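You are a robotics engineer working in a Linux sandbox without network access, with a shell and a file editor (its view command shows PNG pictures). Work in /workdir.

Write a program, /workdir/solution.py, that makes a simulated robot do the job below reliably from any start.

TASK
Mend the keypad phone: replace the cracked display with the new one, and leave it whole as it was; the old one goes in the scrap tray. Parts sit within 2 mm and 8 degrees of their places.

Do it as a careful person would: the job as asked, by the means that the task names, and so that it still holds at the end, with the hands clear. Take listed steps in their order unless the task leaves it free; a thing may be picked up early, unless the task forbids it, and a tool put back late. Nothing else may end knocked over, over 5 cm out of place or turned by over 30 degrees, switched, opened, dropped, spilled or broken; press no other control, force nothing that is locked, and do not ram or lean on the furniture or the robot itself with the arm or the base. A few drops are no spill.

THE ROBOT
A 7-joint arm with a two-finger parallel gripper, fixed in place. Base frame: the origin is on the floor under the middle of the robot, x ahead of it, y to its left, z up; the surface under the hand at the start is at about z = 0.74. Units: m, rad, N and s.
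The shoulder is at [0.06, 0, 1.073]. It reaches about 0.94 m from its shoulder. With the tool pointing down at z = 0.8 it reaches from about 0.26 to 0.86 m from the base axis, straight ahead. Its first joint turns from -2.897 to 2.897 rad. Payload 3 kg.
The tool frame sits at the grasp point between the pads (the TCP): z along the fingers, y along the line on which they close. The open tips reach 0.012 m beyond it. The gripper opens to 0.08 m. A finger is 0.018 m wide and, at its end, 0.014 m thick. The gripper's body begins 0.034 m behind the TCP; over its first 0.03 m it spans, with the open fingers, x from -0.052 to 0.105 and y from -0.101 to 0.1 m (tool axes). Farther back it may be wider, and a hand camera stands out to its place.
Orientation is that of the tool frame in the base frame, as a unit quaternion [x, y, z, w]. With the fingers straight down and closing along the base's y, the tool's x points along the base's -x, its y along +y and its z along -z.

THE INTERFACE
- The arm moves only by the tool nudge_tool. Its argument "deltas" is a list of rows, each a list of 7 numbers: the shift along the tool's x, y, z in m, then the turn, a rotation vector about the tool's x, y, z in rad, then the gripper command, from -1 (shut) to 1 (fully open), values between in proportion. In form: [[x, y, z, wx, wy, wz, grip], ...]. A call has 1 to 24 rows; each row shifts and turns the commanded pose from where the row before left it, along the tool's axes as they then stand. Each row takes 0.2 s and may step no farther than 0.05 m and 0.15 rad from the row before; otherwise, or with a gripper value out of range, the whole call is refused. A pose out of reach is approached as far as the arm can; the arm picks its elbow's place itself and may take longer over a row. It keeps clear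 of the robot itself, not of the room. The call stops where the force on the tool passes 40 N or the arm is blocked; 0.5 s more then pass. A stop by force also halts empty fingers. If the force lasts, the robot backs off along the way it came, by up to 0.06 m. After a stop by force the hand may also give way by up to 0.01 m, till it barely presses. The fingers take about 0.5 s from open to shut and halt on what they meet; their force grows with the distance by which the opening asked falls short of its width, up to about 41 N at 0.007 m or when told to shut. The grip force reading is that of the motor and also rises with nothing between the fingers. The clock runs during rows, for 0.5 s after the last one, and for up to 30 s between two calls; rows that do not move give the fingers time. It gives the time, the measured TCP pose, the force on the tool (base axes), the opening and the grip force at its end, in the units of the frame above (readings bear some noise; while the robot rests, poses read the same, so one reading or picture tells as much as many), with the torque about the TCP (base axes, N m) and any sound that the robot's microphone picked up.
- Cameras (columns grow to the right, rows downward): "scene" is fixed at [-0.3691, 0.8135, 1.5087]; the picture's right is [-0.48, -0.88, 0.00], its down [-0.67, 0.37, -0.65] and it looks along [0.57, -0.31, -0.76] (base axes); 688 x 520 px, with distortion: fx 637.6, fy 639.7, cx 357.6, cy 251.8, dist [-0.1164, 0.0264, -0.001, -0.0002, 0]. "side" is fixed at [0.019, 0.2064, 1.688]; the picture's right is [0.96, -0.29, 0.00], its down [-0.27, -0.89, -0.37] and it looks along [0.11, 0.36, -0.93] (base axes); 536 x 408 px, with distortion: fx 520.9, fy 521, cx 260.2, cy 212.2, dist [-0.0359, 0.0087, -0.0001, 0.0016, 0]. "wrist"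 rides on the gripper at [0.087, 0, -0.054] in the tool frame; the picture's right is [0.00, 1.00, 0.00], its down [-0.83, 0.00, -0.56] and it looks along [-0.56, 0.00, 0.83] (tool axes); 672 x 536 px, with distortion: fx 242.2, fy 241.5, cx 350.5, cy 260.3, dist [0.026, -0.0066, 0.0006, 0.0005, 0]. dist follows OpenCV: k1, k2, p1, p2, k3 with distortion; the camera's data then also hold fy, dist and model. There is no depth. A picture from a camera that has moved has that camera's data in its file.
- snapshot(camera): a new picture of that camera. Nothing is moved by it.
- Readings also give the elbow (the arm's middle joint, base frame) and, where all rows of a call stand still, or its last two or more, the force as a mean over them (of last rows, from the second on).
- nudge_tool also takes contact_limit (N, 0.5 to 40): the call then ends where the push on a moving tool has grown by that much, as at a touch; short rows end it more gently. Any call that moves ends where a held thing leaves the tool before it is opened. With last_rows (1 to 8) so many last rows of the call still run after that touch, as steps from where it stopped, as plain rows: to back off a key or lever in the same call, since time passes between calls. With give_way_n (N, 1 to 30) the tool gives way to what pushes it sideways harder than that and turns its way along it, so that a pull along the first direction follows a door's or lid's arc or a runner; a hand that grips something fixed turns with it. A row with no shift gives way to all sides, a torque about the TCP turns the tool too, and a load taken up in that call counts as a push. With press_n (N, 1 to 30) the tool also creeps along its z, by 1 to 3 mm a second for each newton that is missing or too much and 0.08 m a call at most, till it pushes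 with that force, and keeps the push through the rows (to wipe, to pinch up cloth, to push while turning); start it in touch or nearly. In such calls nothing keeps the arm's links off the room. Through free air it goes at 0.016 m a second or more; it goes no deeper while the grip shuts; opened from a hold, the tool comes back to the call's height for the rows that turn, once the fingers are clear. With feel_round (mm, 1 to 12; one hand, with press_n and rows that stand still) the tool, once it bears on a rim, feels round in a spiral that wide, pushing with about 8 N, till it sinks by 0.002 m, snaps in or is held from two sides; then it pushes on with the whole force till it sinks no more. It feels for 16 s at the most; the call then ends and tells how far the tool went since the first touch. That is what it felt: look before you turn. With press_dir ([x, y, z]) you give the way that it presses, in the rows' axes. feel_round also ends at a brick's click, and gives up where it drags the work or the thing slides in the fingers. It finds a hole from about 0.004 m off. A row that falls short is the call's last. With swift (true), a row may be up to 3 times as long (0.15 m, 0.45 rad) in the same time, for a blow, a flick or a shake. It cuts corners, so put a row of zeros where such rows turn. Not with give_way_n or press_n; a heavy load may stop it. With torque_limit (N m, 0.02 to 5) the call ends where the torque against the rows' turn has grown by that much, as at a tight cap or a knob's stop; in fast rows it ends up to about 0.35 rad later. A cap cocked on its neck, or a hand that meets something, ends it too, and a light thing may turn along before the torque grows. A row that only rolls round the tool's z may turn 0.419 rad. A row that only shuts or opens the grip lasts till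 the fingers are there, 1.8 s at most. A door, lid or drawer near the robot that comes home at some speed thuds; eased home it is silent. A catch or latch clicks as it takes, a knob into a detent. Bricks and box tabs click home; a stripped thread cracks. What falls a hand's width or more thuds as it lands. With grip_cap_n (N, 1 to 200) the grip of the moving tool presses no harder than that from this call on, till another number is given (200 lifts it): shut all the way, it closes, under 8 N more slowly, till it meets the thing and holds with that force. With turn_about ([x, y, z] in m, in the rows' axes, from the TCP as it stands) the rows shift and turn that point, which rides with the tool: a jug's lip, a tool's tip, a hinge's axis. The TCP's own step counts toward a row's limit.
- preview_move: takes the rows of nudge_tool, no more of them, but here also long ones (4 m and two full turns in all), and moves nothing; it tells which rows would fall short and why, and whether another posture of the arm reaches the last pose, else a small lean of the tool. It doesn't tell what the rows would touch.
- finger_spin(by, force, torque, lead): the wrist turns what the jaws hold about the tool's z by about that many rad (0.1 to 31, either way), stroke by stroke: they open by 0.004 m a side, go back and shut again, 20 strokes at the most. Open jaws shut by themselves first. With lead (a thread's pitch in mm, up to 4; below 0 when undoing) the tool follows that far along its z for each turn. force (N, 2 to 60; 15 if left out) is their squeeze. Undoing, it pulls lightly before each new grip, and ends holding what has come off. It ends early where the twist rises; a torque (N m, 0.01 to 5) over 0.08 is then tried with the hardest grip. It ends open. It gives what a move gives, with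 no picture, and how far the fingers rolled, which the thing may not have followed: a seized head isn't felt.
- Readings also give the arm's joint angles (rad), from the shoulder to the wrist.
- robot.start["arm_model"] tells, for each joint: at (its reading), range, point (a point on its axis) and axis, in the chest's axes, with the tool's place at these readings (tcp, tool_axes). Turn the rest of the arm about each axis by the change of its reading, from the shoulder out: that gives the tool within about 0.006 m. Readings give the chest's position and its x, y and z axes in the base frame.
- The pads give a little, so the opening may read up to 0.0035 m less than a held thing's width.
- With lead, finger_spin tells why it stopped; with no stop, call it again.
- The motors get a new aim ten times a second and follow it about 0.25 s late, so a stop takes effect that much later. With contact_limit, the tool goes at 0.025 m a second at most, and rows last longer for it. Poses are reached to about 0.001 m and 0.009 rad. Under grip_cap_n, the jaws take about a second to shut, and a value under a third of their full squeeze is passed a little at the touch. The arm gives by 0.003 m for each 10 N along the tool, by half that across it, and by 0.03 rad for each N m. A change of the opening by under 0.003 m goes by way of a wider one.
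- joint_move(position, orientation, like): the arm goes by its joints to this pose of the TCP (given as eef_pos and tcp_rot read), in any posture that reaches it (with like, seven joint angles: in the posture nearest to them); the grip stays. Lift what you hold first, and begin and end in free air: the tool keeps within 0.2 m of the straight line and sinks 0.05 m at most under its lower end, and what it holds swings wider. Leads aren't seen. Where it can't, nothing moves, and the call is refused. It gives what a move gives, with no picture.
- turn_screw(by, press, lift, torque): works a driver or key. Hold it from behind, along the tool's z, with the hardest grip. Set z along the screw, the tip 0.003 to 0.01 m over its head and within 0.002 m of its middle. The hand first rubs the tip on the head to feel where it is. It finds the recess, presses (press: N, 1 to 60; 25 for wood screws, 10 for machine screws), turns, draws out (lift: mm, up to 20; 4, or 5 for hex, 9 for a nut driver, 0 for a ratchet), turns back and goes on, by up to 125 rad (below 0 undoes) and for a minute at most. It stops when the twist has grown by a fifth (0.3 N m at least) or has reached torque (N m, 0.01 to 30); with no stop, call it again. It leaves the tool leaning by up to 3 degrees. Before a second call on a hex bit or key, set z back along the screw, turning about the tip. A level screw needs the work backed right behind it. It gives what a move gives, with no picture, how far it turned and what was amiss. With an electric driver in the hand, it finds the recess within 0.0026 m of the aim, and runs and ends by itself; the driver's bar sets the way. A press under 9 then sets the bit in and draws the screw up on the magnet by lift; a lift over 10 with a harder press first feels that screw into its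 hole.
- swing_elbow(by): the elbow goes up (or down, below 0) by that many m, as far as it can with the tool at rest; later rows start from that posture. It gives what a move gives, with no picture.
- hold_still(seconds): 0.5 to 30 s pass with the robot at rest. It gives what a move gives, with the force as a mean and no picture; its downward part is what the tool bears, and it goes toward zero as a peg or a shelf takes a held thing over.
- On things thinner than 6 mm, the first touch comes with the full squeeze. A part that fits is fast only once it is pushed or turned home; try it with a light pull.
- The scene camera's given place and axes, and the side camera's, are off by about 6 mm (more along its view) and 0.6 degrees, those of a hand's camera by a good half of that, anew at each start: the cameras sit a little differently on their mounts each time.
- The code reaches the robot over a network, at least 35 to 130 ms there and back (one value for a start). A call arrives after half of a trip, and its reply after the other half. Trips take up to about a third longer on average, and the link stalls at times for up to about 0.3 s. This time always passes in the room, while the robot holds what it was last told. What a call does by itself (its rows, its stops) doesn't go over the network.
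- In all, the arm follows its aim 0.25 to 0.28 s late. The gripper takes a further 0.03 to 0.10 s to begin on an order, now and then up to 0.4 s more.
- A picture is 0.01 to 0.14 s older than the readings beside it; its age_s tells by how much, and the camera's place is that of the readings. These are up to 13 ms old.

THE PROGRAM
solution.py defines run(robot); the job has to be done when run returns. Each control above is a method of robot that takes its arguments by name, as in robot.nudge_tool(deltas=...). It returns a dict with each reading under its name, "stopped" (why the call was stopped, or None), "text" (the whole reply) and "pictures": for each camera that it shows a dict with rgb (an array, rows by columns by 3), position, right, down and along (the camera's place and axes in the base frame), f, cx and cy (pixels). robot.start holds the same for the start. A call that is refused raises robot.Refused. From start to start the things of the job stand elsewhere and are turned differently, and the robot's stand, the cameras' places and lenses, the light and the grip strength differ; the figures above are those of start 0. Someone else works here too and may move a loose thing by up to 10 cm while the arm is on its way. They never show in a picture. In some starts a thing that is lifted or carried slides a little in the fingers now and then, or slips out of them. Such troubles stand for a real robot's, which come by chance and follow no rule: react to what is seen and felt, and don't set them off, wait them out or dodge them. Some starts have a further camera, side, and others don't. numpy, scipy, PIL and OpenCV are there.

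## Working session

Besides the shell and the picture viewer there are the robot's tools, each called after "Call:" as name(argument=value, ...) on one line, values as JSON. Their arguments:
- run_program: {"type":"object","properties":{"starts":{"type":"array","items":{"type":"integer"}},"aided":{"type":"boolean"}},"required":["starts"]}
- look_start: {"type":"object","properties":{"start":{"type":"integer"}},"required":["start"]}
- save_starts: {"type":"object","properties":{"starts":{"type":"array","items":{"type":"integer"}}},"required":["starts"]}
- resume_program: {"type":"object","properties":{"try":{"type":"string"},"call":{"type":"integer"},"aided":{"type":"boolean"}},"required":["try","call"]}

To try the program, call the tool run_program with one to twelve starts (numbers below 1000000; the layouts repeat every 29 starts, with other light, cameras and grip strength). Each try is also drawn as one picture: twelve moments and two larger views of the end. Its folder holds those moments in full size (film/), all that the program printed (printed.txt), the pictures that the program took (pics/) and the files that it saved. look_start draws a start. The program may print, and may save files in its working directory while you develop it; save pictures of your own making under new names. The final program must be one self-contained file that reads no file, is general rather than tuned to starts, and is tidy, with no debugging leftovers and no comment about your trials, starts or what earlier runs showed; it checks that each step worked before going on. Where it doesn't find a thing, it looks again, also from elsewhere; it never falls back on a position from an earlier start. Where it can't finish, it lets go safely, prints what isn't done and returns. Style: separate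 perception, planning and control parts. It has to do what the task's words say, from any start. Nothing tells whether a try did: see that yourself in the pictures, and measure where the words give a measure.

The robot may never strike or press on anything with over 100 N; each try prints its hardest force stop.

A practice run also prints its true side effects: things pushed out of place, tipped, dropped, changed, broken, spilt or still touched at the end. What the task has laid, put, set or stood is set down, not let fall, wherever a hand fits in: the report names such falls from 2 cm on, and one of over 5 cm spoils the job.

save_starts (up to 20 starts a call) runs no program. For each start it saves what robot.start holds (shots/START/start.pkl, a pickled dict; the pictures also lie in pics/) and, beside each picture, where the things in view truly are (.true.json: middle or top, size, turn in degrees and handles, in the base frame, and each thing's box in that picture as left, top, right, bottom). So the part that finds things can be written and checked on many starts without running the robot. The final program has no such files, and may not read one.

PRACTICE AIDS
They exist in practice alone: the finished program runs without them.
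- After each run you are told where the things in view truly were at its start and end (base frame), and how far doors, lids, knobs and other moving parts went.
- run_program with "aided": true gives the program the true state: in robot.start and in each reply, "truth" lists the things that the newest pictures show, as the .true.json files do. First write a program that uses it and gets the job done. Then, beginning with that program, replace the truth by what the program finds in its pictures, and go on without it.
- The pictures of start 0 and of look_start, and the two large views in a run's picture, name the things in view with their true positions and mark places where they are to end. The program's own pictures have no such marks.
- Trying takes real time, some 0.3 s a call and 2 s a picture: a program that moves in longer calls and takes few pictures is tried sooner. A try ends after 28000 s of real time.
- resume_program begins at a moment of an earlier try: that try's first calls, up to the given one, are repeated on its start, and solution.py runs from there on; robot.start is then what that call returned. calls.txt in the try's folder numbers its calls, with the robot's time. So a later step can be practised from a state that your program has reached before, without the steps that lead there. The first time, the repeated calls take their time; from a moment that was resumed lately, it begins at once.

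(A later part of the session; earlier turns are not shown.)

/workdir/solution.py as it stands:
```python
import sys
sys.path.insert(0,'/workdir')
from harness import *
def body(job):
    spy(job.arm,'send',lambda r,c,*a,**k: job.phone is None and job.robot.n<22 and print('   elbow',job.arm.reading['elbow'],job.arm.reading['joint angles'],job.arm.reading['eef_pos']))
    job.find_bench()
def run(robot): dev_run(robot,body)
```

```bash
cd /workdir; ls; wc -l src/*.py; cat build.sh; cat stub.sh; cat head.txt
```

```text
__pycache__
ba.py
ba2.py
build.sh
devlib.py
dv.py
e1.py
e2.py
e3.py
ev.py
ev.sh
exp1.py
harness.py
head.txt
mont.py
mz.py
old
pics
replay.py
runs
shots
solution.py
src
start0
stub.sh
sub.py
summ.py
t1.py
t10.py
t11.py
t12.py
t13.py
t14.py
t15.py
t16.py
t17.py
t18.py
t19.py
t2.py
t20.py
t21.py
t22.py
t23.py
t24.py
t25.py
t26.py
t27.py
t28.py
t29.py
t3.py
t30.py
t31.py
t32.py
t33.py
t34.py
t35.py
t36.py
t37.py
t4.py
t5.py
t6.py
t7.py
t8.py
t9.py
unused.py
v
vis.py
   76 src/a_geom.py
   67 src/b_models.py
  247 src/c_fit.py
  213 src/d_find.py
  294 src/f_plan.py
  117 src/g_arm.py
  180 src/h_hand.py
  379 src/i_job.py
 1573 total
#!/bin/bash
cd /workdir
{ cat head.txt; cat src/[a-z]_*.py; } > solution.py
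python -m py_compile solution.py && wc -l solution.py
#!/bin/bash
cd /workdir
printf "import sys\nsys.path.insert(0,'/workdir')\nfrom harness import *\ndef run(robot): dev_run(robot)\n" > solution.py
"""Replaces the cracked display of a keypad phone.

The cover, the keypad and the display frame are laid on the work rest, the old display goes into the
scrap tray, and the phone is built up again round the new one. Every part is found with the hand's
camera before it is taken, seated by feel, and looked at again before the next step begins.
"""
```

```bash
cd /workdir; cat src/i_job.py
```

```text
# -------------------------------------------------------------------- the job

class Job:
    """Takes the phone apart, scraps the old display and builds the phone up again, looking after each step."""

    def __init__(self, robot):
        self.robot, self.arm, self.vision = robot, Arm(robot), Vision(robot.start)
        self.hand = Hand(self.arm)
        self.phone = self.rest = self.tray = None
        self.pictures = []
        self.places = {}
        self.riding = dict(RIDERS)
        self.scrapped, self.fumbles = False, 0
        self.arm.latches = PARTS['cover'].latches

    @property
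    def table(self):
        return self.rest[2, 3]

    # Looking

    def snapshot(self, camera='wrist'):
        shot = self.robot.snapshot(camera=camera)['pictures'][camera]
        return self.vision.picture(camera, shot, self.arm.reading)

    def look_from(self, views):
        self.pictures = []
        for view in views:
            self.hand.travel(view)
            self.pictures.append(self.snapshot())
        return self.pictures

    def glimpses(self):
        """Pictures of the room: those of the start, then new ones from other places."""
        start = self.robot.start
        yield [self.vision.picture(camera, shot, start) for camera, shot in start['pictures'].items()]
        for view in search_views():
            with suppress(Mishap):
                self.hand.travel(view, lambda _: view[2, 3], contact_limit=8)
            yield [self.snapshot(camera) for camera in start['pictures']]

    def approach(self, view):
        """Goes to a first view of the bench, high over all that may stand about."""
        height = max(1.0, self.arm.aim[2, 3])
        try:
            self.hand.travel(view, lambda _: height)
        except Mishap:
            self.arm.unhook()
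            self.hand.travel(view, lambda _: height)

    def find_bench(self):
        self.arm.raise_elbow()
        for pictures in self.glimpses():
            score, rough = max((find_phone(picture) for picture in pictures), key=lambda found: found[0])
            if score < 0.45:
                continue
            self.approach(first_view(rough))
            picture = self.snapshot()
            rough = self.vision.place_phone(picture, rough)
            if rough is not None and self.measure_bench(picture, rough):
                self.places = dict.fromkeys(('cover', 'keypad', 'rocker', 'frame', 'speaker', 'old display'), self.phone)
                return
        raise Stuck('the phone is not to be seen')

    def measure_bench(self, picture, rough):
        """Finds the exact poses of the phone and the work rest: by sight, and their height by touch."""
        pictures = [picture] + self.look_from(calibration_views(rough, self.vision.mount.pose))
        pictures += self.look_from(overviews(rough)[0])
        found = self.vision.calibrate(pictures, rough, 0.005)
        if found is None:
            return False
        phone, rest = found
        table = self.hand.feel(rest @ PARTS['frame'].aside @ pose(PARTS['frame'].middle)) - REST_TOP
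        if abs(table + BOARD_TOP - phone[2, 3]) < 0.002:
            phone, rest = self.vision.calibrate(pictures, at_height(phone, table + BOARD_TOP), 0) or found
        self.phone = self.arm.phone = phone
        self.rest = at_height(rest, phone[2, 3] - BOARD_TOP)
        return True

    def surveys(self):
        """Takes one set of pictures of the whole bench after another."""
        for views in overviews(self.phone):
            yield self.look_from(views)

    def spot_tray(self):
        """Tells whether the pictures of the whole bench show the tray, and notes where."""
        for body in self.vision.candidates('tray', self.pictures, [at_height(self.phone, self.table)], BENCH):
            if body.match > 0.5:
                self.tray = level(*body.pose[:2, 3], self.table, yaw_of(body.pose))
                return True
        return False

    def tray_is_below(self):
        """Looks from over the tray; tells whether it still stands there."""
        body = self.vision.locate('tray', [self.snapshot()], self.tray)
        return body.match > 0.45 and np.linalg.norm(body.pose[:2, 3] - self.tray[:2, 3]) < 0.008

    def find_tray(self):
        if self.tray is not None:
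            self.hand.travel(tray_view(self.tray))
            if self.tray_is_below():
                return
        if not any(self.spot_tray() for _ in self.surveys()):
            raise Stuck('the scrap tray is not to be seen')

    def middle_of(self, name):
        return apply(self.places[name], PARTS[name].middle)

    def guesses(self, name, pictures, planes, bounds):
        """Where the pictures show the part; places that other parts have come last."""
        part = PARTS[name]
        others = [self.middle_of(other) for other in self.places if other != name]
        poses = [body.pose for body in self.vision.candidates(part.shape, pictures, planes, bounds)][:3]
        return sorted(poses, key=lambda T: any(np.linalg.norm(apply(T, part.middle) - p) < 0.008 for p in others))

    def guesses_on_bench(self, name):
        heights = self.table + np.array([0.003, PEDESTAL_TOP, 0.022, BOARD_TOP + 0.002]) - PARTS[name].middle[2]
        return self.guesses(name, self.pictures, [at_height(self.phone, height) for height in heights], BENCH)

    def guesses_near(self, name, pictures, point):
        """Poses round this point at which the part may lie and, after those, at which it may lean."""
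        spot = level(*point[:2], self.table - PARTS[name].middle[2], yaw_of(self.phone))
        yield from self.guesses(name, pictures, [raised(spot, by) for by in np.arange(0.002, 0.042, 0.004)], NEARBY)
        yield from self.guesses(name, pictures, slopes_round(raised(spot, 0.013)), SLOPE)

    def spot(self, name, guess):
        """Tells whether the close pictures just taken show the part near this pose, and notes where."""
        part, small = PARTS[name], name in RIDERS.values()
        half_turn = about(part.middle, (0, 0, np.pi))
        body = self.vision.locate(part.shape, self.pictures, guess)
        if name == 'frame' and gap(body.pose, self.phone)[0] > 0.01:
            body = max(body, self.vision.locate(part.shape, self.pictures, body.pose @ half_turn), key=lambda b: b.match)
        if body.match < (0.85 if small else 0.72) or body.seen < 0.3 or not looks_like(name, self.pictures, body.pose):
            return False
        backwards = (small or name == 'upturned display') and abs(yaw_of(inverse(self.phone) @ body.pose)) > np.pi / 2
        self.places[name] = body.pose @ half_turn if backwards else body.pose
        return True

    def inspect(self, name, guess):
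        self.look_from(close_views(PARTS[name], guess))
        return self.spot(name, guess)

    def look_round(self, name, guess):
        """Looks closely for the part at this pose and, failing that, all round it."""
        point = apply(guess, PARTS[name].middle)
        return self.inspect(name, guess) or any(
            self.inspect(name, other) for other in self.guesses_near(name, self.pictures, point))

    def find(self, name):
        if name in self.places and self.look_round(name, self.places[name]):
            return
        for _ in self.surveys():
            if any(self.look_round(name, guess) for guess in self.guesses_on_bench(name)):
                return
        raise Stuck(f'the {name} is not to be seen')

    def look_at_held(self):
        """Measures how the part sits in the fingers."""
        picture = self.snapshot()
        body = self.vision.locate_held(self.hand.part.shape, picture, self.hand.hold)
        if body.match < 0.5:
            raise Mishap('it does not show between the fingers')
        self.hand.hold = inverse(picture.tool) @ body.pose

    def is_near(self, name, T, shift, height, turn):
        moved, turned = PARTS[name].offset(T, self.places[name])
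        return np.abs(moved[:2]).max() < shift and abs(moved[2]) < height and np.linalg.norm(turned) < turn

    def is_home(self, name):
        part, T = PARTS[name], self.places[name]
        if name in RIDERS.values():
            return self.is_near(name, self.phone, part.play, 0.8 * MM, 3.5 * DEG)
        down = 0 < part.latches <= self.arm.latches or part.corners(T)[:, 2].max() < self.phone[2, 3] + 1.15 * MM
        return down and self.is_near(name, self.phone, part.play, 1.2 * MM, 2 * DEG)

    # Steps

    def take(self, name):
        """Lifts a part from where it was just seen, and tells whether it is held as it has to be (scrap may
        be held anyhow). One that lies too awkwardly for that is moved to the work rest instead."""
        part, T = PARTS[name], self.places[name]
        spot = T if name in SCRAP else self.rest @ part.aside
        flat = part.resting(T, self.table)
        if flat is not None:
            T = self.vision.locate_flat(part.shape, self.pictures, flat)
        usual = [(T @ part.grip, part.width)] * 2 if part.is_handy(T, self.phone) else []
        grips = usual + rescue_grips(part, T, spot, self.phone)
        if not grips:
            raise Stuck(f'there is no room for the hand where the {name} lies')
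        choice = self.fumbles % len(grips)
        self.fumbles += 1
        self.hand.grasp(part, T, *grips[choice], spare=0 if choice < len(usual) else part.spare_depth(T))
        self.fumbles = 0
        self.hand.lift()
        if part.latches:
            self.arm.latches = min(self.arm.latches, part.latches - 1)
        if choice >= len(usual) and name not in SCRAP:
            self.leave(name, self.hand.lay_on(spot))
            return False
        self.look_at_held()
        return True

    def leave(self, name, T):
        """Notes where a part that was let go at this pose should now lie."""
        part = PARTS[name]
        self.places[name] = part.lying(T, min(part.lowest(T), self.phone[2, 3] + part.middle[2]))
        if name in self.riding:
            self.places[self.riding[name]] = self.places[name]

    def mind_rider(self, name):
        """Puts aside the small part that this one carries, if it has left its pocket; tells whether it had."""
        rider, T = self.riding.get(name), self.places[name]
        if rider is None:
            return False
        if (self.spot(rider, T) or self.inspect(rider, T)) and self.is_near(rider, T, 0.003, 0.002, 20 * DEG):
            return False
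        del self.riding[name]
        self.carry_out(self.set_aside, rider)
        return True

    def set_aside(self, name):
        spot = self.rest @ PARTS[name].aside
        self.find(name)
        if self.is_near(name, spot, 0.01, 0.002, 10 * DEG):
            self.mind_rider(name)
            return True
        if self.take(name):
            self.leave(name, self.hand.lay_on(spot))
        return False

    def scrap(self, name):
        part, hand = PARTS[name], self.hand
        self.find_tray()
        self.find(name)
        if in_tray(self.tray, self.middle_of(name), 0.012) and self.middle_of(name)[2] < self.table + 0.01:
            return True
        if self.take(name):
            hand.hover(over_tray(self.tray, part, hand.hold, self.phone))
            if not self.tray_is_below():
                raise Mishap('the scrap tray has left its place')
            self.leave(name, hand.lay(over_tray(self.tray, part, hand.hold, self.phone)))
        return False

    def install(self, name):
        part, hand = PARTS[name], self.hand
        self.find(name)
        if self.is_home(name):
            return True
        if self.mind_rider(name) or not self.take(name):
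            return False
        for side in (1, -1):
            hand.descend(raised(self.phone @ inverse(hand.hold), 0.01), 3)
            self.look_at_held()
            if part.finger_room(hand.hold) < -0.5 * MM:
                raise Mishap('it sits too high in the fingers to be seated')
            if hand.tuck(self.phone, side):
                self.leave(name, hand.release())
                return False
            hand.lift()
        raise Mishap('it does not go into its seat')

    def install_rider(self, name):
        """Lays a small part over its pocket and, if it does not drop in, slides it in."""
        part = PARTS[name]
        self.find(name)
        if not self.is_near(name, self.phone, 0.6 * part.length, 0.0045, 60 * DEG):
            if self.take(name):
                self.leave(name, self.hand.lay_on(self.phone))
            return False
        if not self.is_home(name):
            down = self.hand.rub_in(part, self.places[name], self.phone)
            self.leave(name, self.phone)
            if not (down and self.inspect(name, self.phone) and self.is_near(name, self.phone, 0.0013, 0.0013, 0.09)):
                return False
        self.riding.update({carrier: rider for carrier, rider in RIDERS.items() if rider == name})
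        return True

    def make_fast(self, name):
        if self.arm.latches >= PARTS[name].latches:
            return True
        self.hand.press_home(PARTS[name], self.phone)
        if name in RIDERS:
            self.carry_out(self.install_rider, RIDERS[name])
        return False

    def recover(self, name):
        """Empties the hand after a mishap."""
        if self.hand.part is not None:
            self.leave(name, self.hand.put_down(self.rest @ PARTS[name].aside))
        self.hand.withdraw()
        self.arm.open(0.05)

    def carry_out(self, step, name, tries=10):
        """Repeats a step till its own look finds it done."""
        self.fumbles = 0
        for _ in range(tries):
            try:
                if step(name):
                    return
            except Mishap as mishap:
                print(f'The {name}: {mishap}; trying again.')
                self.recover(name)
        raise Stuck(f'the {name} cannot be brought to its place')

    def open_up(self):
        for name in ('cover', 'keypad', 'frame'):
            self.carry_out(self.set_aside, name)

    def clear_pocket(self):
        """Scraps the old display, whichever way up it has come to lie. The job goes on if it is lost."""
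        place = self.phone
        for name in SCRAP:
            self.places[name] = place
            try:
                self.carry_out(self.scrap, name)
                self.scrapped = True
                return
            except Stuck as trouble:
                print(f'Scrapping: {trouble}.')
                self.recover(name)
                place = self.places.pop(name)
        if not pocket_is_empty(self.look_from(close_views(DISPLAY, self.phone)), self.phone):
            raise Stuck('the old display is still in the phone')

    def build_up(self):
        self.carry_out(self.install, 'new display')
        self.carry_out(self.install, 'frame')
        if pocket_is_empty(self.pictures, self.phone):
            del self.places['new display']
            raise Stuck('the new display has left its pocket')
        self.carry_out(self.install_rider, 'speaker')
        self.carry_out(self.install, 'keypad')
        self.carry_out(self.install_rider, 'rocker')
        self.carry_out(self.make_fast, 'frame', tries=3)
        self.carry_out(self.install, 'cover', tries=6)
        self.carry_out(self.make_fast, 'cover', tries=3)
        self.carry_out(self.install_rider, 'rocker')

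    def mend(self):
        self.find_bench()
        self.places.update({'new display': guess for guess in self.guesses_on_bench('new display')[:1]})
        self.spot_tray()
        self.open_up()
        self.clear_pocket()
        for _ in range(2):
            try:
                return self.build_up()
            except Stuck as trouble:
                print(f'Opening the phone again: {trouble}.')
                self.open_up()
        self.build_up()

    def undone(self):
        """What is left to do, going by where the parts were last seen."""
        left = [] if self.scrapped else ['scrap the old display']
        left += [f'fit the {name}' for name in PARTS
                 if name not in SCRAP and not (name in self.places and self.is_home(name))]
        return left + (['latch the phone'] if self.arm.latches < PARTS['cover'].latches else [])

    def stand_back(self):
        """Puts down what is still held and takes the hand clear of the bench."""
        if self.phone is not None:
            if self.hand.part is not None:
                self.hand.put_down(self.rest @ self.hand.part.aside)
            self.hand.withdraw()
            with suppress(Mishap):
                self.hand.travel(first_view(self.phone))


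def run(robot):
    job = Job(robot)
    try:
        job.mend()
        print('The phone is mended.' if job.scrapped else 'Not done: scrap the old display.')
    except (Stuck, Mishap, robot.Refused) as trouble:
        print(f'Giving up: {trouble}. Not done: {", ".join(job.undone())}.')
    job.stand_back()
```

```bash
cd /workdir; cat src/a_geom.py src/b_models.py src/f_plan.py
```

```text
import re
from contextlib import suppress

import cv2
import numpy as np
from scipy.ndimage import gaussian_filter1d
from scipy.spatial.transform import Rotation

MM = 1e-3
DEG = np.pi / 180


# ------------------------------------------------------------------ geometry

def pose(shift=(0, 0, 0), turn=(0, 0, 0)):
    """A 4 x 4 transform from a shift and a rotation vector."""
    T = np.eye(4)
    T[:3, :3] = cv2.Rodrigues(np.array(turn, float))[0]
    T[:3, 3] = shift
    return T


def level(x, y, z, yaw):
    return pose((x, y, z), (0, 0, yaw))


def about(point, turn):
    """A rotation about a point."""
    return pose(point, turn) @ pose(-np.asarray(point, float))


def inverse(T):
    return np.linalg.inv(T)


def apply(T, points):
    return np.asarray(points) @ T[:3, :3].T + T[:3, 3]


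def turn_of(T):
    return Rotation.from_matrix(T[:3, :3]).as_rotvec()


def yaw_of(T):
    return np.arctan2(T[1, 0] - T[0, 1], T[0, 0] + T[1, 1])


def tilt_of(T):
    return np.arccos(np.clip(T[2, 2], -1, 1))


def wrap(angle):
    return (angle + np.pi) % (2 * np.pi) - np.pi


def step_between(A, B):
    """The shift and the turn, in A's axes, that lead from pose A to pose B."""
    D = inverse(A) @ B
    return np.r_[D[:3, 3], turn_of(D)]


def gap(A, B):
    """The distance and the angle between two poses."""
    return np.linalg.norm(step_between(A, B).reshape(2, 3), axis=1)


def blend(A, B, share):
    """The pose that lies this share of the way from A to B."""
    return A @ pose(*np.split(share * step_between(A, B), 2))


def line(A, B, step, turn):
    """Poses after A, up to B, that are no more than this step and this turn apart."""
    shift, spin = gap(A, B)
    count = int(max(1, np.ceil(shift / step), np.ceil(spin / turn)))
    return [blend(A, B, (i + 1) / count) for i in range(count)]


# -------------------------------------------------- perception: shape models
# Sizes are in mm. The phone's parts are all drawn in the phone's frame (origin
# on the middle of the board, y towards the display), so a part that sits in
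# its place has the phone's pose.

BRIGHT, DARK, ANY = (1, 1, 1), (-1, -1, -1), (0, 0, 0)
RED, GREEN, BLUE = (2, -1, -1), (-1, 2, -1), (-1, 0, 1)
YELLOW, ORANGE = (1, 1, -2), (1, -0.2, -1.6)


def edge_points(xy, outward, top, foot, hue):
    """Rows of x, y, top, foot, outward normal, and the hue that the inside has more of."""
    hue = np.array(hue, float) / max(np.linalg.norm(hue), 1e-9)
    n = len(xy)
    return np.c_[xy * MM, np.full(n, top * MM), np.full(n, foot * MM), outward, np.tile(hue, (n, 1))]


def slab(x0, x1, y0, y1, top, foot, hue, corner=1.0, pitch=2.0, sides='NESW', hole=False):
    """The outline of a block (or of a hole), less its corners."""
    rows = []
    xs = np.linspace(x0 + corner, x1 - corner, max(2, round((x1 - x0 - 2 * corner) / pitch) + 1))
    ys = np.linspace(y0 + corner, y1 - corner, max(2, round((y1 - y0 - 2 * corner) / pitch) + 1))
    lines = dict(N=(xs, y1, (0, 1)), S=(xs, y0, (0, -1)), E=(x1, ys, (1, 0)), W=(x0, ys, (-1, 0)))
    for side in sides:
        x, y, normal = lines[side]
        xy = np.stack(np.broadcast_arrays(x, y), 1)
        rows.append(edge_points(xy, np.tile(normal, (len(xy), 1)) * (-1 if hole else 1), top, foot, hue))
    return np.vstack(rows)


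EDGES = dict(
    cover=[
        slab(-25, 25, -58, 58, 7.3, 1.8, RED, corner=8, pitch=3),
        slab(-16.4, 16.4, 4.6, 41.4, 8, 7.4, RED, corner=2, pitch=3, hole=True),
        slab(-18.7, 18.7, -51.2, -4.9, 8, 7.8, RED, corner=2, pitch=3, hole=True)],
    keypad=[
        slab(-17.8, -11.1, -17.3, -5.8, 8.4, 6.5, GREEN, corner=1.5, pitch=1.5, sides='NEW'),
        slab(11.1, 17.8, -17.3, -5.8, 8.4, 6.5, RED, corner=1.5, pitch=1.5, sides='NEW'),
        slab(-17.8, 17.8, -50.2, -19.5, 8.4, 5.3, DARK, corner=2, sides='S'),
        slab(-20, 20, -51.6, -3, 5.2, 0.8, ANY, corner=2, sides='S')],
    rocker=[
        slab(-7.4, 7.4, -17.4, -5.7, 9.9, 9.9, BRIGHT, corner=2.5, pitch=1.5),
        slab(-3.3, 3.3, -13.8, -9.2, 9.9, 9.9, DARK, corner=1, pitch=1)],
    frame=[
        slab(-19.7, 19.7, -1.2, 44.7, 5.2, 5.2, ANY, corner=1.5, sides='ESW'),
        slab(-19.7, -11, -1.2, 44.7, 5.2, 5.2, ANY, corner=1.5, sides='N'),
        slab(11, 19.7, -1.2, 44.7, 5.2, 5.2, ANY, corner=1.5, sides='N'),
        slab(-16.45, 16.45, 1.5, 41.3, 5.2, 5.2, ANY, corner=1.5, hole=True),
        slab(-7, 7, -5.15, -1.2, 1, 0.8, ANY, sides='S', pitch=1)],
    speaker=[
        slab(-5.7, 5.7, 46.8, 52.1, 6.4, 6.4, (1.3, 1, 0.2), pitch=1)],
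    display=[
        slab(-18, 18, 0.5, 42.5, 4.2, 0.3, ANY, corner=1.5, pitch=3),
        slab(-16.3, 16.3, 5.4, 41, 4.2, 4.2, DARK, corner=1.5),
        slab(-9.9, 9.9, 1.1, 4.1, 4.2, 4.2, ORANGE, pitch=1.5)],
    back=[
        slab(-18, 18, 0.5, 42.5, 4.2, 0.3, ANY, corner=1.5, pitch=1.5)],
    rest=[
        slab(-75, 75, -130, 130, 4, 4, BLUE, corner=4, pitch=8)],
    tray=[
        slab(-54.7, 54.7, -49.7, 49.7, 22, 3, YELLOW, corner=10, pitch=5)],
)

# Level faces: x from and to, y from and to, z.
GLASS, WHOLE_DISPLAY, SPEAKER_PAD = (-13, 13, 9, 38, 4.2), (-16, 16, 2, 41, 4.2), (-4.5, 4.5, 48, 51, 6.4)


# ------------------------------------------------------------------ planning

DOWN = np.array([[0, -1, 0, 0], [-1, 0, 0, 0], [0, 0, -1, 0], [0, 0, 0, 1.0]])
SHOULDER = np.array([0.06, 0.0, 1.073])
WRIST_REACH = 0.708
FINGERTIP = 12.35 * MM
LOOK_HEIGHT = BOARD + 0.045
HULL = np.array([(x, side * y, z) for x, y in ((-0.052, 0.04), (-0.035, 0.101), (0.035, 0.101), (0.105, 0.03))
                 for side in (-1, 1) for z in (-0.034, -0.1)])

# The leaflet that leans behind the phone and the wall at the bench's end: a point and a normal, in the phone's frame.
FENCES = np.array([[(0, 0.122, -BOARD_TOP), (0, -0.81, 0.59)], [(0.318, 0, 0), (-1, 0, 0)]])


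class Part:
    """How a part is held and seated; sizes in mm, in the phone's frame.

    box: width, length, y of the middle, foot, top. grip: y of the fingers, height of their tips, height
    of what stands under them at the seat. aside: where its middle is laid on the work rest. tuck: points
    to the corner that goes in first, and tells how far from its place that corner is lowered. play: how
    far off it may look in its seat. latches: for a part that fits over its seat and latches, how many
    latches of the phone then hold. bar: for a part with a window, y, width and fingertip height at which
    a bar of it can be pinched.
    """

    def __init__(self, shape, box, grip, aside, tuck=(0, 0), squeeze=20, press=6, play=1.2, latches=0, bar=None):
        self.shape, self.squeeze, self.press, self.play, self.latches = shape, squeeze, press, play * MM, latches
        self.tuck = np.array([*tuck, 0]) * MM
        self.width, self.length = box[0] * MM, box[1] * MM
        self.middle, self.top = (np.array([0, box[2], z]) * MM for z in box[3:])
        self.grip = pose((0, grip[0] * MM, grip[1] * MM + FINGERTIP)) @ DOWN
        self.rib = grip[2] * MM
        self.spans = np.array([(box[2], box[0], box[3] + 1.6), bar or (box[2], box[1], box[3] + 1.6)]) * MM
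        self.aside = pose(np.multiply(aside, (MM, MM, 1)) - self.middle)

    def corner_at(self, sx, sy):
        return self.middle + (sx * self.width / 2, sy * self.length / 2, 0)

    def corners(self, T):
        return apply(T, [self.corner_at(sx, sy) for sx in (-1, 1) for sy in (-1, 1)])

    def lowest(self, T):
        return self.corners(T)[:, 2].min()

    def offset(self, A, B):
        """The shift of the middle and the turn that lead from pose A to pose B, in A's axes."""
        D = inverse(A) @ B
        return apply(D, self.middle) - self.middle, turn_of(D)

    def lying(self, T, height):
        """The pose laid flat, with the part's foot at this height."""
        return level(*apply(T, self.middle)[:2], height, yaw_of(T)) @ pose(-self.middle)

    def resting(self, T, table):
        """A seen pose laid flat on the surface of the bench that it all but lies on; None if there is none."""
        foot = apply(T, self.middle)[2]
        tops = table + np.array([0, REST_TOP, PEDESTAL_TOP, BOARD_TOP])
        nearest = min(np.r_[tops, tops + self.middle[2]], key=lambda height: abs(height - foot))
        return self.lying(T, nearest) if abs(nearest - foot) < 1.1 * MM and tilt_of(T) < 2.5 * DEG else None

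    def is_handy(self, T, phone):
        """Whether the part, lying so, can be taken by its usual grip."""
        grip = T @ self.grip
        reachable = lean_needed(grip[:3, 3]) < 0.05 and abs(heading_of(grip) - 0.8) < 2.7
        return tilt_of(T) < 10 * DEG and reachable and has_room(phone, grip)

    def spare_depth(self, T):
        """How far the fingertips may stop short of a grip on the part, lying so, and still catch it."""
        return 0.4 * (self.top - self.middle)[2] + min(0.3 * self.width, 0.012) * np.sin(tilt_of(T))

    def finger_room(self, hold):
        """How far the fingertips stay over the phone when the part, held so, is in its seat."""
        tips = [(x, side * self.width / 2, FINGERTIP) for x in (-0.008, 0.008) for side in (-1, 1)]
        return apply(inverse(hold), tips)[:, 2].min() - self.rib


DISPLAY = Part('display', (36, 42, 21.5, 0, 4.2), (21.5, 1.85, 1.2), (-40, 15, PEDESTAL_TOP), (1.5, 1.5))
PARTS = {
    'cover': Part('cover', (50, 116, 0, 0, 8), (0, 1.55, 0), (35, 55, PEDESTAL_TOP), (1, 1), 35, 12,
                  latches=2, bar=(-54.6, 6.8, 3)),
    'keypad': Part('keypad', (40, 48.8, -27.5, 0, 8.4), (-27.5, 2.85, 1.8), (-40, 92, PEDESTAL_TOP), (1.5, -0.6)),
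    'rocker': Part('rocker', (14.8, 11.7, -11.5, 5, 9.5), (-11.5, 6.6, 8.4), (35, -60, PEDESTAL_TOP),
                   squeeze=10, play=0.9),
    'frame': Part('frame', (39.4, 46, 22, 0, 5.2), (22, 1.55, 0), (0, -95, REST_TOP), (1.5, 1.5), press=12,
                  latches=1, bar=(0.15, 2.7, 2.2)),
    'speaker': Part('speaker', (16, 8, 49.5, 2, 6.1), (55.5, 3.6, 1.9), (-40, -60, PEDESTAL_TOP),
                    squeeze=10, play=0.6),
    'old display': DISPLAY,
    'new display': DISPLAY,
    'upturned display': Part('back', (36, 42, 21.5, 0, 4.2), (21.5, 1, 0), (-40, 15, PEDESTAL_TOP)),
}
RIDERS = {'keypad': 'rocker', 'frame': 'speaker'}
SCRAP = ('old display', 'upturned display')


def raised(T, by):
    return pose((0, 0, by)) @ T


def at_height(T, z):
    return raised(T, z - T[2, 3])


def bearing(position):
    return np.arctan2(position[1] - SHOULDER[1], position[0] - SHOULDER[0])


def heading_of(tool):
    """Where the hand's camera points, counted from the way to the robot, within the wrist's range."""
    return wrap(np.arctan2(tool[1, 0], tool[0, 0]) - bearing(tool[:3, 3]) - 1.25 * np.pi) + 0.25 * np.pi


def tool_at(position, heading, lean=0.0):
    """The tool pointing down with this heading, its wrist leant towards the robot."""
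    return level(*position, bearing(position)) @ pose(turn=(0, -lean, 0)) @ level(0, 0, 0, heading - np.pi / 2) @ DOWN


def lean_needed(position):
    """The least lean at which the arm reaches this position."""
    out, up = np.linalg.norm(position[:2] - SHOULDER[:2]), position[2] - SHOULDER[2]
    for lean in np.arange(0, 0.7, 0.01):
        s, c = np.sin(lean), np.cos(lean)
        if np.hypot(out - 0.207 * s - 0.088 * c, up + 0.207 * c - 0.088 * s) <= WRIST_REACH:
            break
    return lean


def within_reach(tool, limit=0.775):
    out = tool[:2, 3] - SHOULDER[:2]
    return pose((*out * min(0.0, limit / np.linalg.norm(out) - 1), 0)) @ tool


def fenced(phone, tool):
    """The tool's pose, shifted as far as it takes to keep the gripper's body inside the fences."""
    hull = apply(inverse(phone) @ tool, HULL)
    shift = sum(normal * max(0, ((point - hull) @ normal).max()) for point, normal in FENCES)
    return pose(phone[:3, :3] @ shift) @ tool


def has_room(phone, tool):
    return np.allclose(fenced(phone, tool), tool)


def carry_height(phone, part, T):
    """How high the foot of a part at this pose is carried: just over the phone, and lower beside it."""
    x = part.corners(inverse(phone) @ T)[:, 0]
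    beside = max(0, x.min() - 0.05, -x.max() - 0.05)
    return phone[2, 3] + max(0.015 - 0.7 * beside, -0.003)


def route(start, goal, floor, step=0.032):
    """Waypoints from start to goal that keep over the floor (a height for each pose), and turn the wrist
    within easy reach and the way it can go."""
    first, last = (at_height(T, max(T[2, 3], floor(T))) for T in (start, goal))
    inner = [tool_at(within_reach(T)[:3, 3], heading_of(T)) for T in (first, last)]
    swing = abs(heading_of(last) - heading_of(first))
    corners = [first]
    if swing > 0.7 and lean_needed(first[:3, 3]) > 0:
        corners.append(inner[0])
    if swing > 2.5:
        corners.append(tool_at((inner[0][:3, 3] + inner[1][:3, 3]) / 2, (heading_of(first) + heading_of(last)) / 2))
    if swing > 0.7 and lean_needed(last[:3, 3]) > 0:
        corners.append(inner[1])
    points = [first] if start[2, 3] < first[2, 3] - MM else []
    for A, B in zip(corners, corners[1:] + [last]):
        points += [at_height(T, max(T[2, 3], floor(T))) for T in line(A, B, step, 0.11)]
    return points + ([goal] if goal[2, 3] < last[2, 3] else [])


def round_shoulder(ways, out, up):
    return [tool_at(SHOULDER + (out * np.cos(way), out * np.sin(way), up), 0.0) for way in ways]


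def way_past_mast(tool):
    """For an arm that is hooked round the robot's own camera mast: poses that go on round to behind the
    mast, and poses that draw the hand in over the shoulder and bring it out on the near side."""
    behind = round_shoulder(np.linspace(bearing(tool[:3, 3]) % (2 * np.pi), 3.05, 12), 0.46, 0.05)
    return behind, round_shoulder(np.linspace(3.05, 1.3, 12), 0.12, 0.2) + round_shoulder([1.3], 0.42, 0.05)


def search_views():
    """Poses high over the places where a bench may stand."""
    return round_shoulder((0.8, 1.6, 0, -0.8, -1.6), 0.42, 0.03)


def first_view(phone):
    return within_reach(phone @ pose((-0.05, -0.07, 0.17)) @ DOWN)


def calibration_views(phone, eye):
    """Poses from which the camera (at `eye` on the tool) looks at the phone from many sides."""
    target, views = apply(phone, (-0.005, -0.01, 0)), []
    for heading, lean in ((-1.0, 0.35), (-0.6, 0), (0.3, 0), (0.9, 0.35), (1.5, 0), (2.2, 0), (2.3, 0.5)):
        tool = tool_at(target + (0, 0, 0.088), heading, lean)
        camera = tool @ eye
        spot = camera[:3, 3] + camera[:3, 2] * (target[2] - camera[2, 3]) / camera[2, 2]
        views.append(within_reach(pose(target - spot) @ tool))
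    return views


def overviews(phone):
    """Sets of poses that each show the whole bench."""
    sets = [[(-0.16, -0.1, 0.12, 0), (0.02, -0.1, 0.12, 0), (0.19, -0.1, 0.12, 0)],
            [(-0.12, -0.02, 0.15, -0.7), (-0.1, -0.03, 0.15, 0.7), (0.13, -0.03, 0.15, -0.7), (0.15, -0.02, 0.15, 0.7)]]
    return [[within_reach(phone @ level(*view) @ DOWN) for view in views] for views in sets]


def close_views(part, T):
    """Two poses just over a part, from which it shows between the fingers."""
    grip = T @ part.grip
    position = np.r_[grip[:2, 3], max(LOOK_HEIGHT, grip[2, 3] + 0.03)]
    if lean_needed(position) > 0:
        return [tool_at(position, np.pi + turn, lean_needed(position)) for turn in (-0.35, 0.2)]
    heading = np.clip(heading_of(grip), -1.3, 2.6)
    return [within_reach(tool_at(position, heading + turn) @ pose((-0.012, 0, 0))) for turn in (-0.5, 0.5)]


def rescue_grips(part, T, spot, phone):
    """Tool poses and widths for moving a part that lies anyhow to a spot: along either of its axes,
    with the tool as upright as it can be. The grip that needs the least sideways lean comes first."""
    middle, grips = apply(T, part.middle), []
    lean = lean_needed(middle + (0, 0, FINGERTIP))
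    down = tool_at(middle, 0.0, lean)[:3, 2]

    def awkwardness(tool):
        return max(abs(heading_of(P) - 0.6) for P in (tool, spot @ inverse(T) @ tool)) - 6 * tool[2, 0]

    for y, (place, width, height) in zip(T[:3, :2].T, part.spans):
        z = down - (down @ y) * y
        z /= np.linalg.norm(z)
        tool = pose(apply(T, (0, place, height)) + (0, 0, 0.008 * np.sin(lean)) - z * FINGERTIP)
        tool[:3, :3] = np.c_[np.cross(y, z), y, z]
        tools = [P for P in (tool, tool @ level(0, 0, 0, np.pi)) if has_room(phone, P)]
        if tools and abs(y[2]) < 0.4:
            grips.append((abs(down @ y), min(tools, key=awkwardness), width))
    return [grip[1:] for grip in sorted(grips, key=lambda grip: grip[0])]


def laying(part, hold, spot, most=12 * DEG):
    """The tool's pose that lays the held part on a spot as flat as a slight lean of the tool allows."""
    tool = spot @ inverse(hold)
    upright = level(*tool[:3, 3], yaw_of(tool @ DOWN)) @ DOWN
    tool = blend(upright, tool, most / max(most, tilt_of(tool @ DOWN)))
    held = part.lying(tool @ hold, part.lowest(tool @ hold))
    return pose(apply(spot, part.middle) - apply(held, part.middle)) @ tool


def on_top(part, T):
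    """The tool's pose with the fingertips on the middle of the part."""
    return level(*apply(T, part.top) + (0, 0, FINGERTIP), yaw_of(T)) @ DOWN


def ring(tool, radius, twist):
    """Poses that go once round this one, twisting to and fro, and back to it."""
    return [tool @ pose((radius * np.cos(a), radius * np.sin(a), 0), (0, 0, twist * np.sin(2 * a)))
            for a in np.arange(8) * np.pi / 4] + [tool]


def tray_view(tray):
    return within_reach(tool_at(apply(tray, (0, 0, 0.11)), 0.0))


def in_tray(tray, points, margin):
    return np.all(np.abs(apply(inverse(tray), points)[..., :2]) <= np.array([0.052, 0.047]) - margin)


def over_tray(tray, part, hold, phone):
    """The tool's pose at which the held part meets the tray's floor, leaning only if the tray is far off."""
    middle = apply(tray, (0, 0, TRAY_FLOOR + 0.016))
    inward = level(0, 0, 0, bearing(middle))[:3, 0] * -MM
    outline = np.array([(sx * x, sy * y, 0.01) for sx in (-1, 1) for sy in (-1, 1)
                        for x, y in ((0.009, part.width / 2 + 0.019), (part.length / 2, part.width / 2))])
    plans = []
    for shift in range(0, 26, 2):
        position = middle + shift * inward
        lean = lean_needed(position)
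        upright = [level(*position, yaw_of(phone) + turn) @ DOWN for turn in (0, -np.pi / 2)]
        for turned, tool in enumerate([tool_at(position, np.pi, lean)] if lean > 0 else upright):
            if shift == 0 or in_tray(tray, apply(tool, outline), 0.005):
                plans.append(((not has_room(phone, tool), lean, turned, shift), tool))
    tool = min(plans, key=lambda plan: plan[0])[1]
    return raised(tool, tray[2, 3] + TRAY_FLOOR - part.lowest(tool @ hold))


def tuck_poses(part, seat, side):
    """The part's poses for seating it: one corner low and clear of the seat's walls, pushed against
    them, laid flat, and home."""
    sx, sy, _ = np.sign(part.tuck) * (side, 1, 0)
    inward = part.tuck * (side, 1, 0) * (-1 if part.latches else 1)
    tilt = about(part.corner_at(sx, sy), (-sy * min(2, 0.12 / part.length) * DEG, sx * 2 * DEG, 0))
    clear, pushed = seat @ pose(-inward), seat @ pose(np.sign(inward) * 0.8 * MM)
    return clear @ tilt, pushed @ tilt, pushed, seat
```

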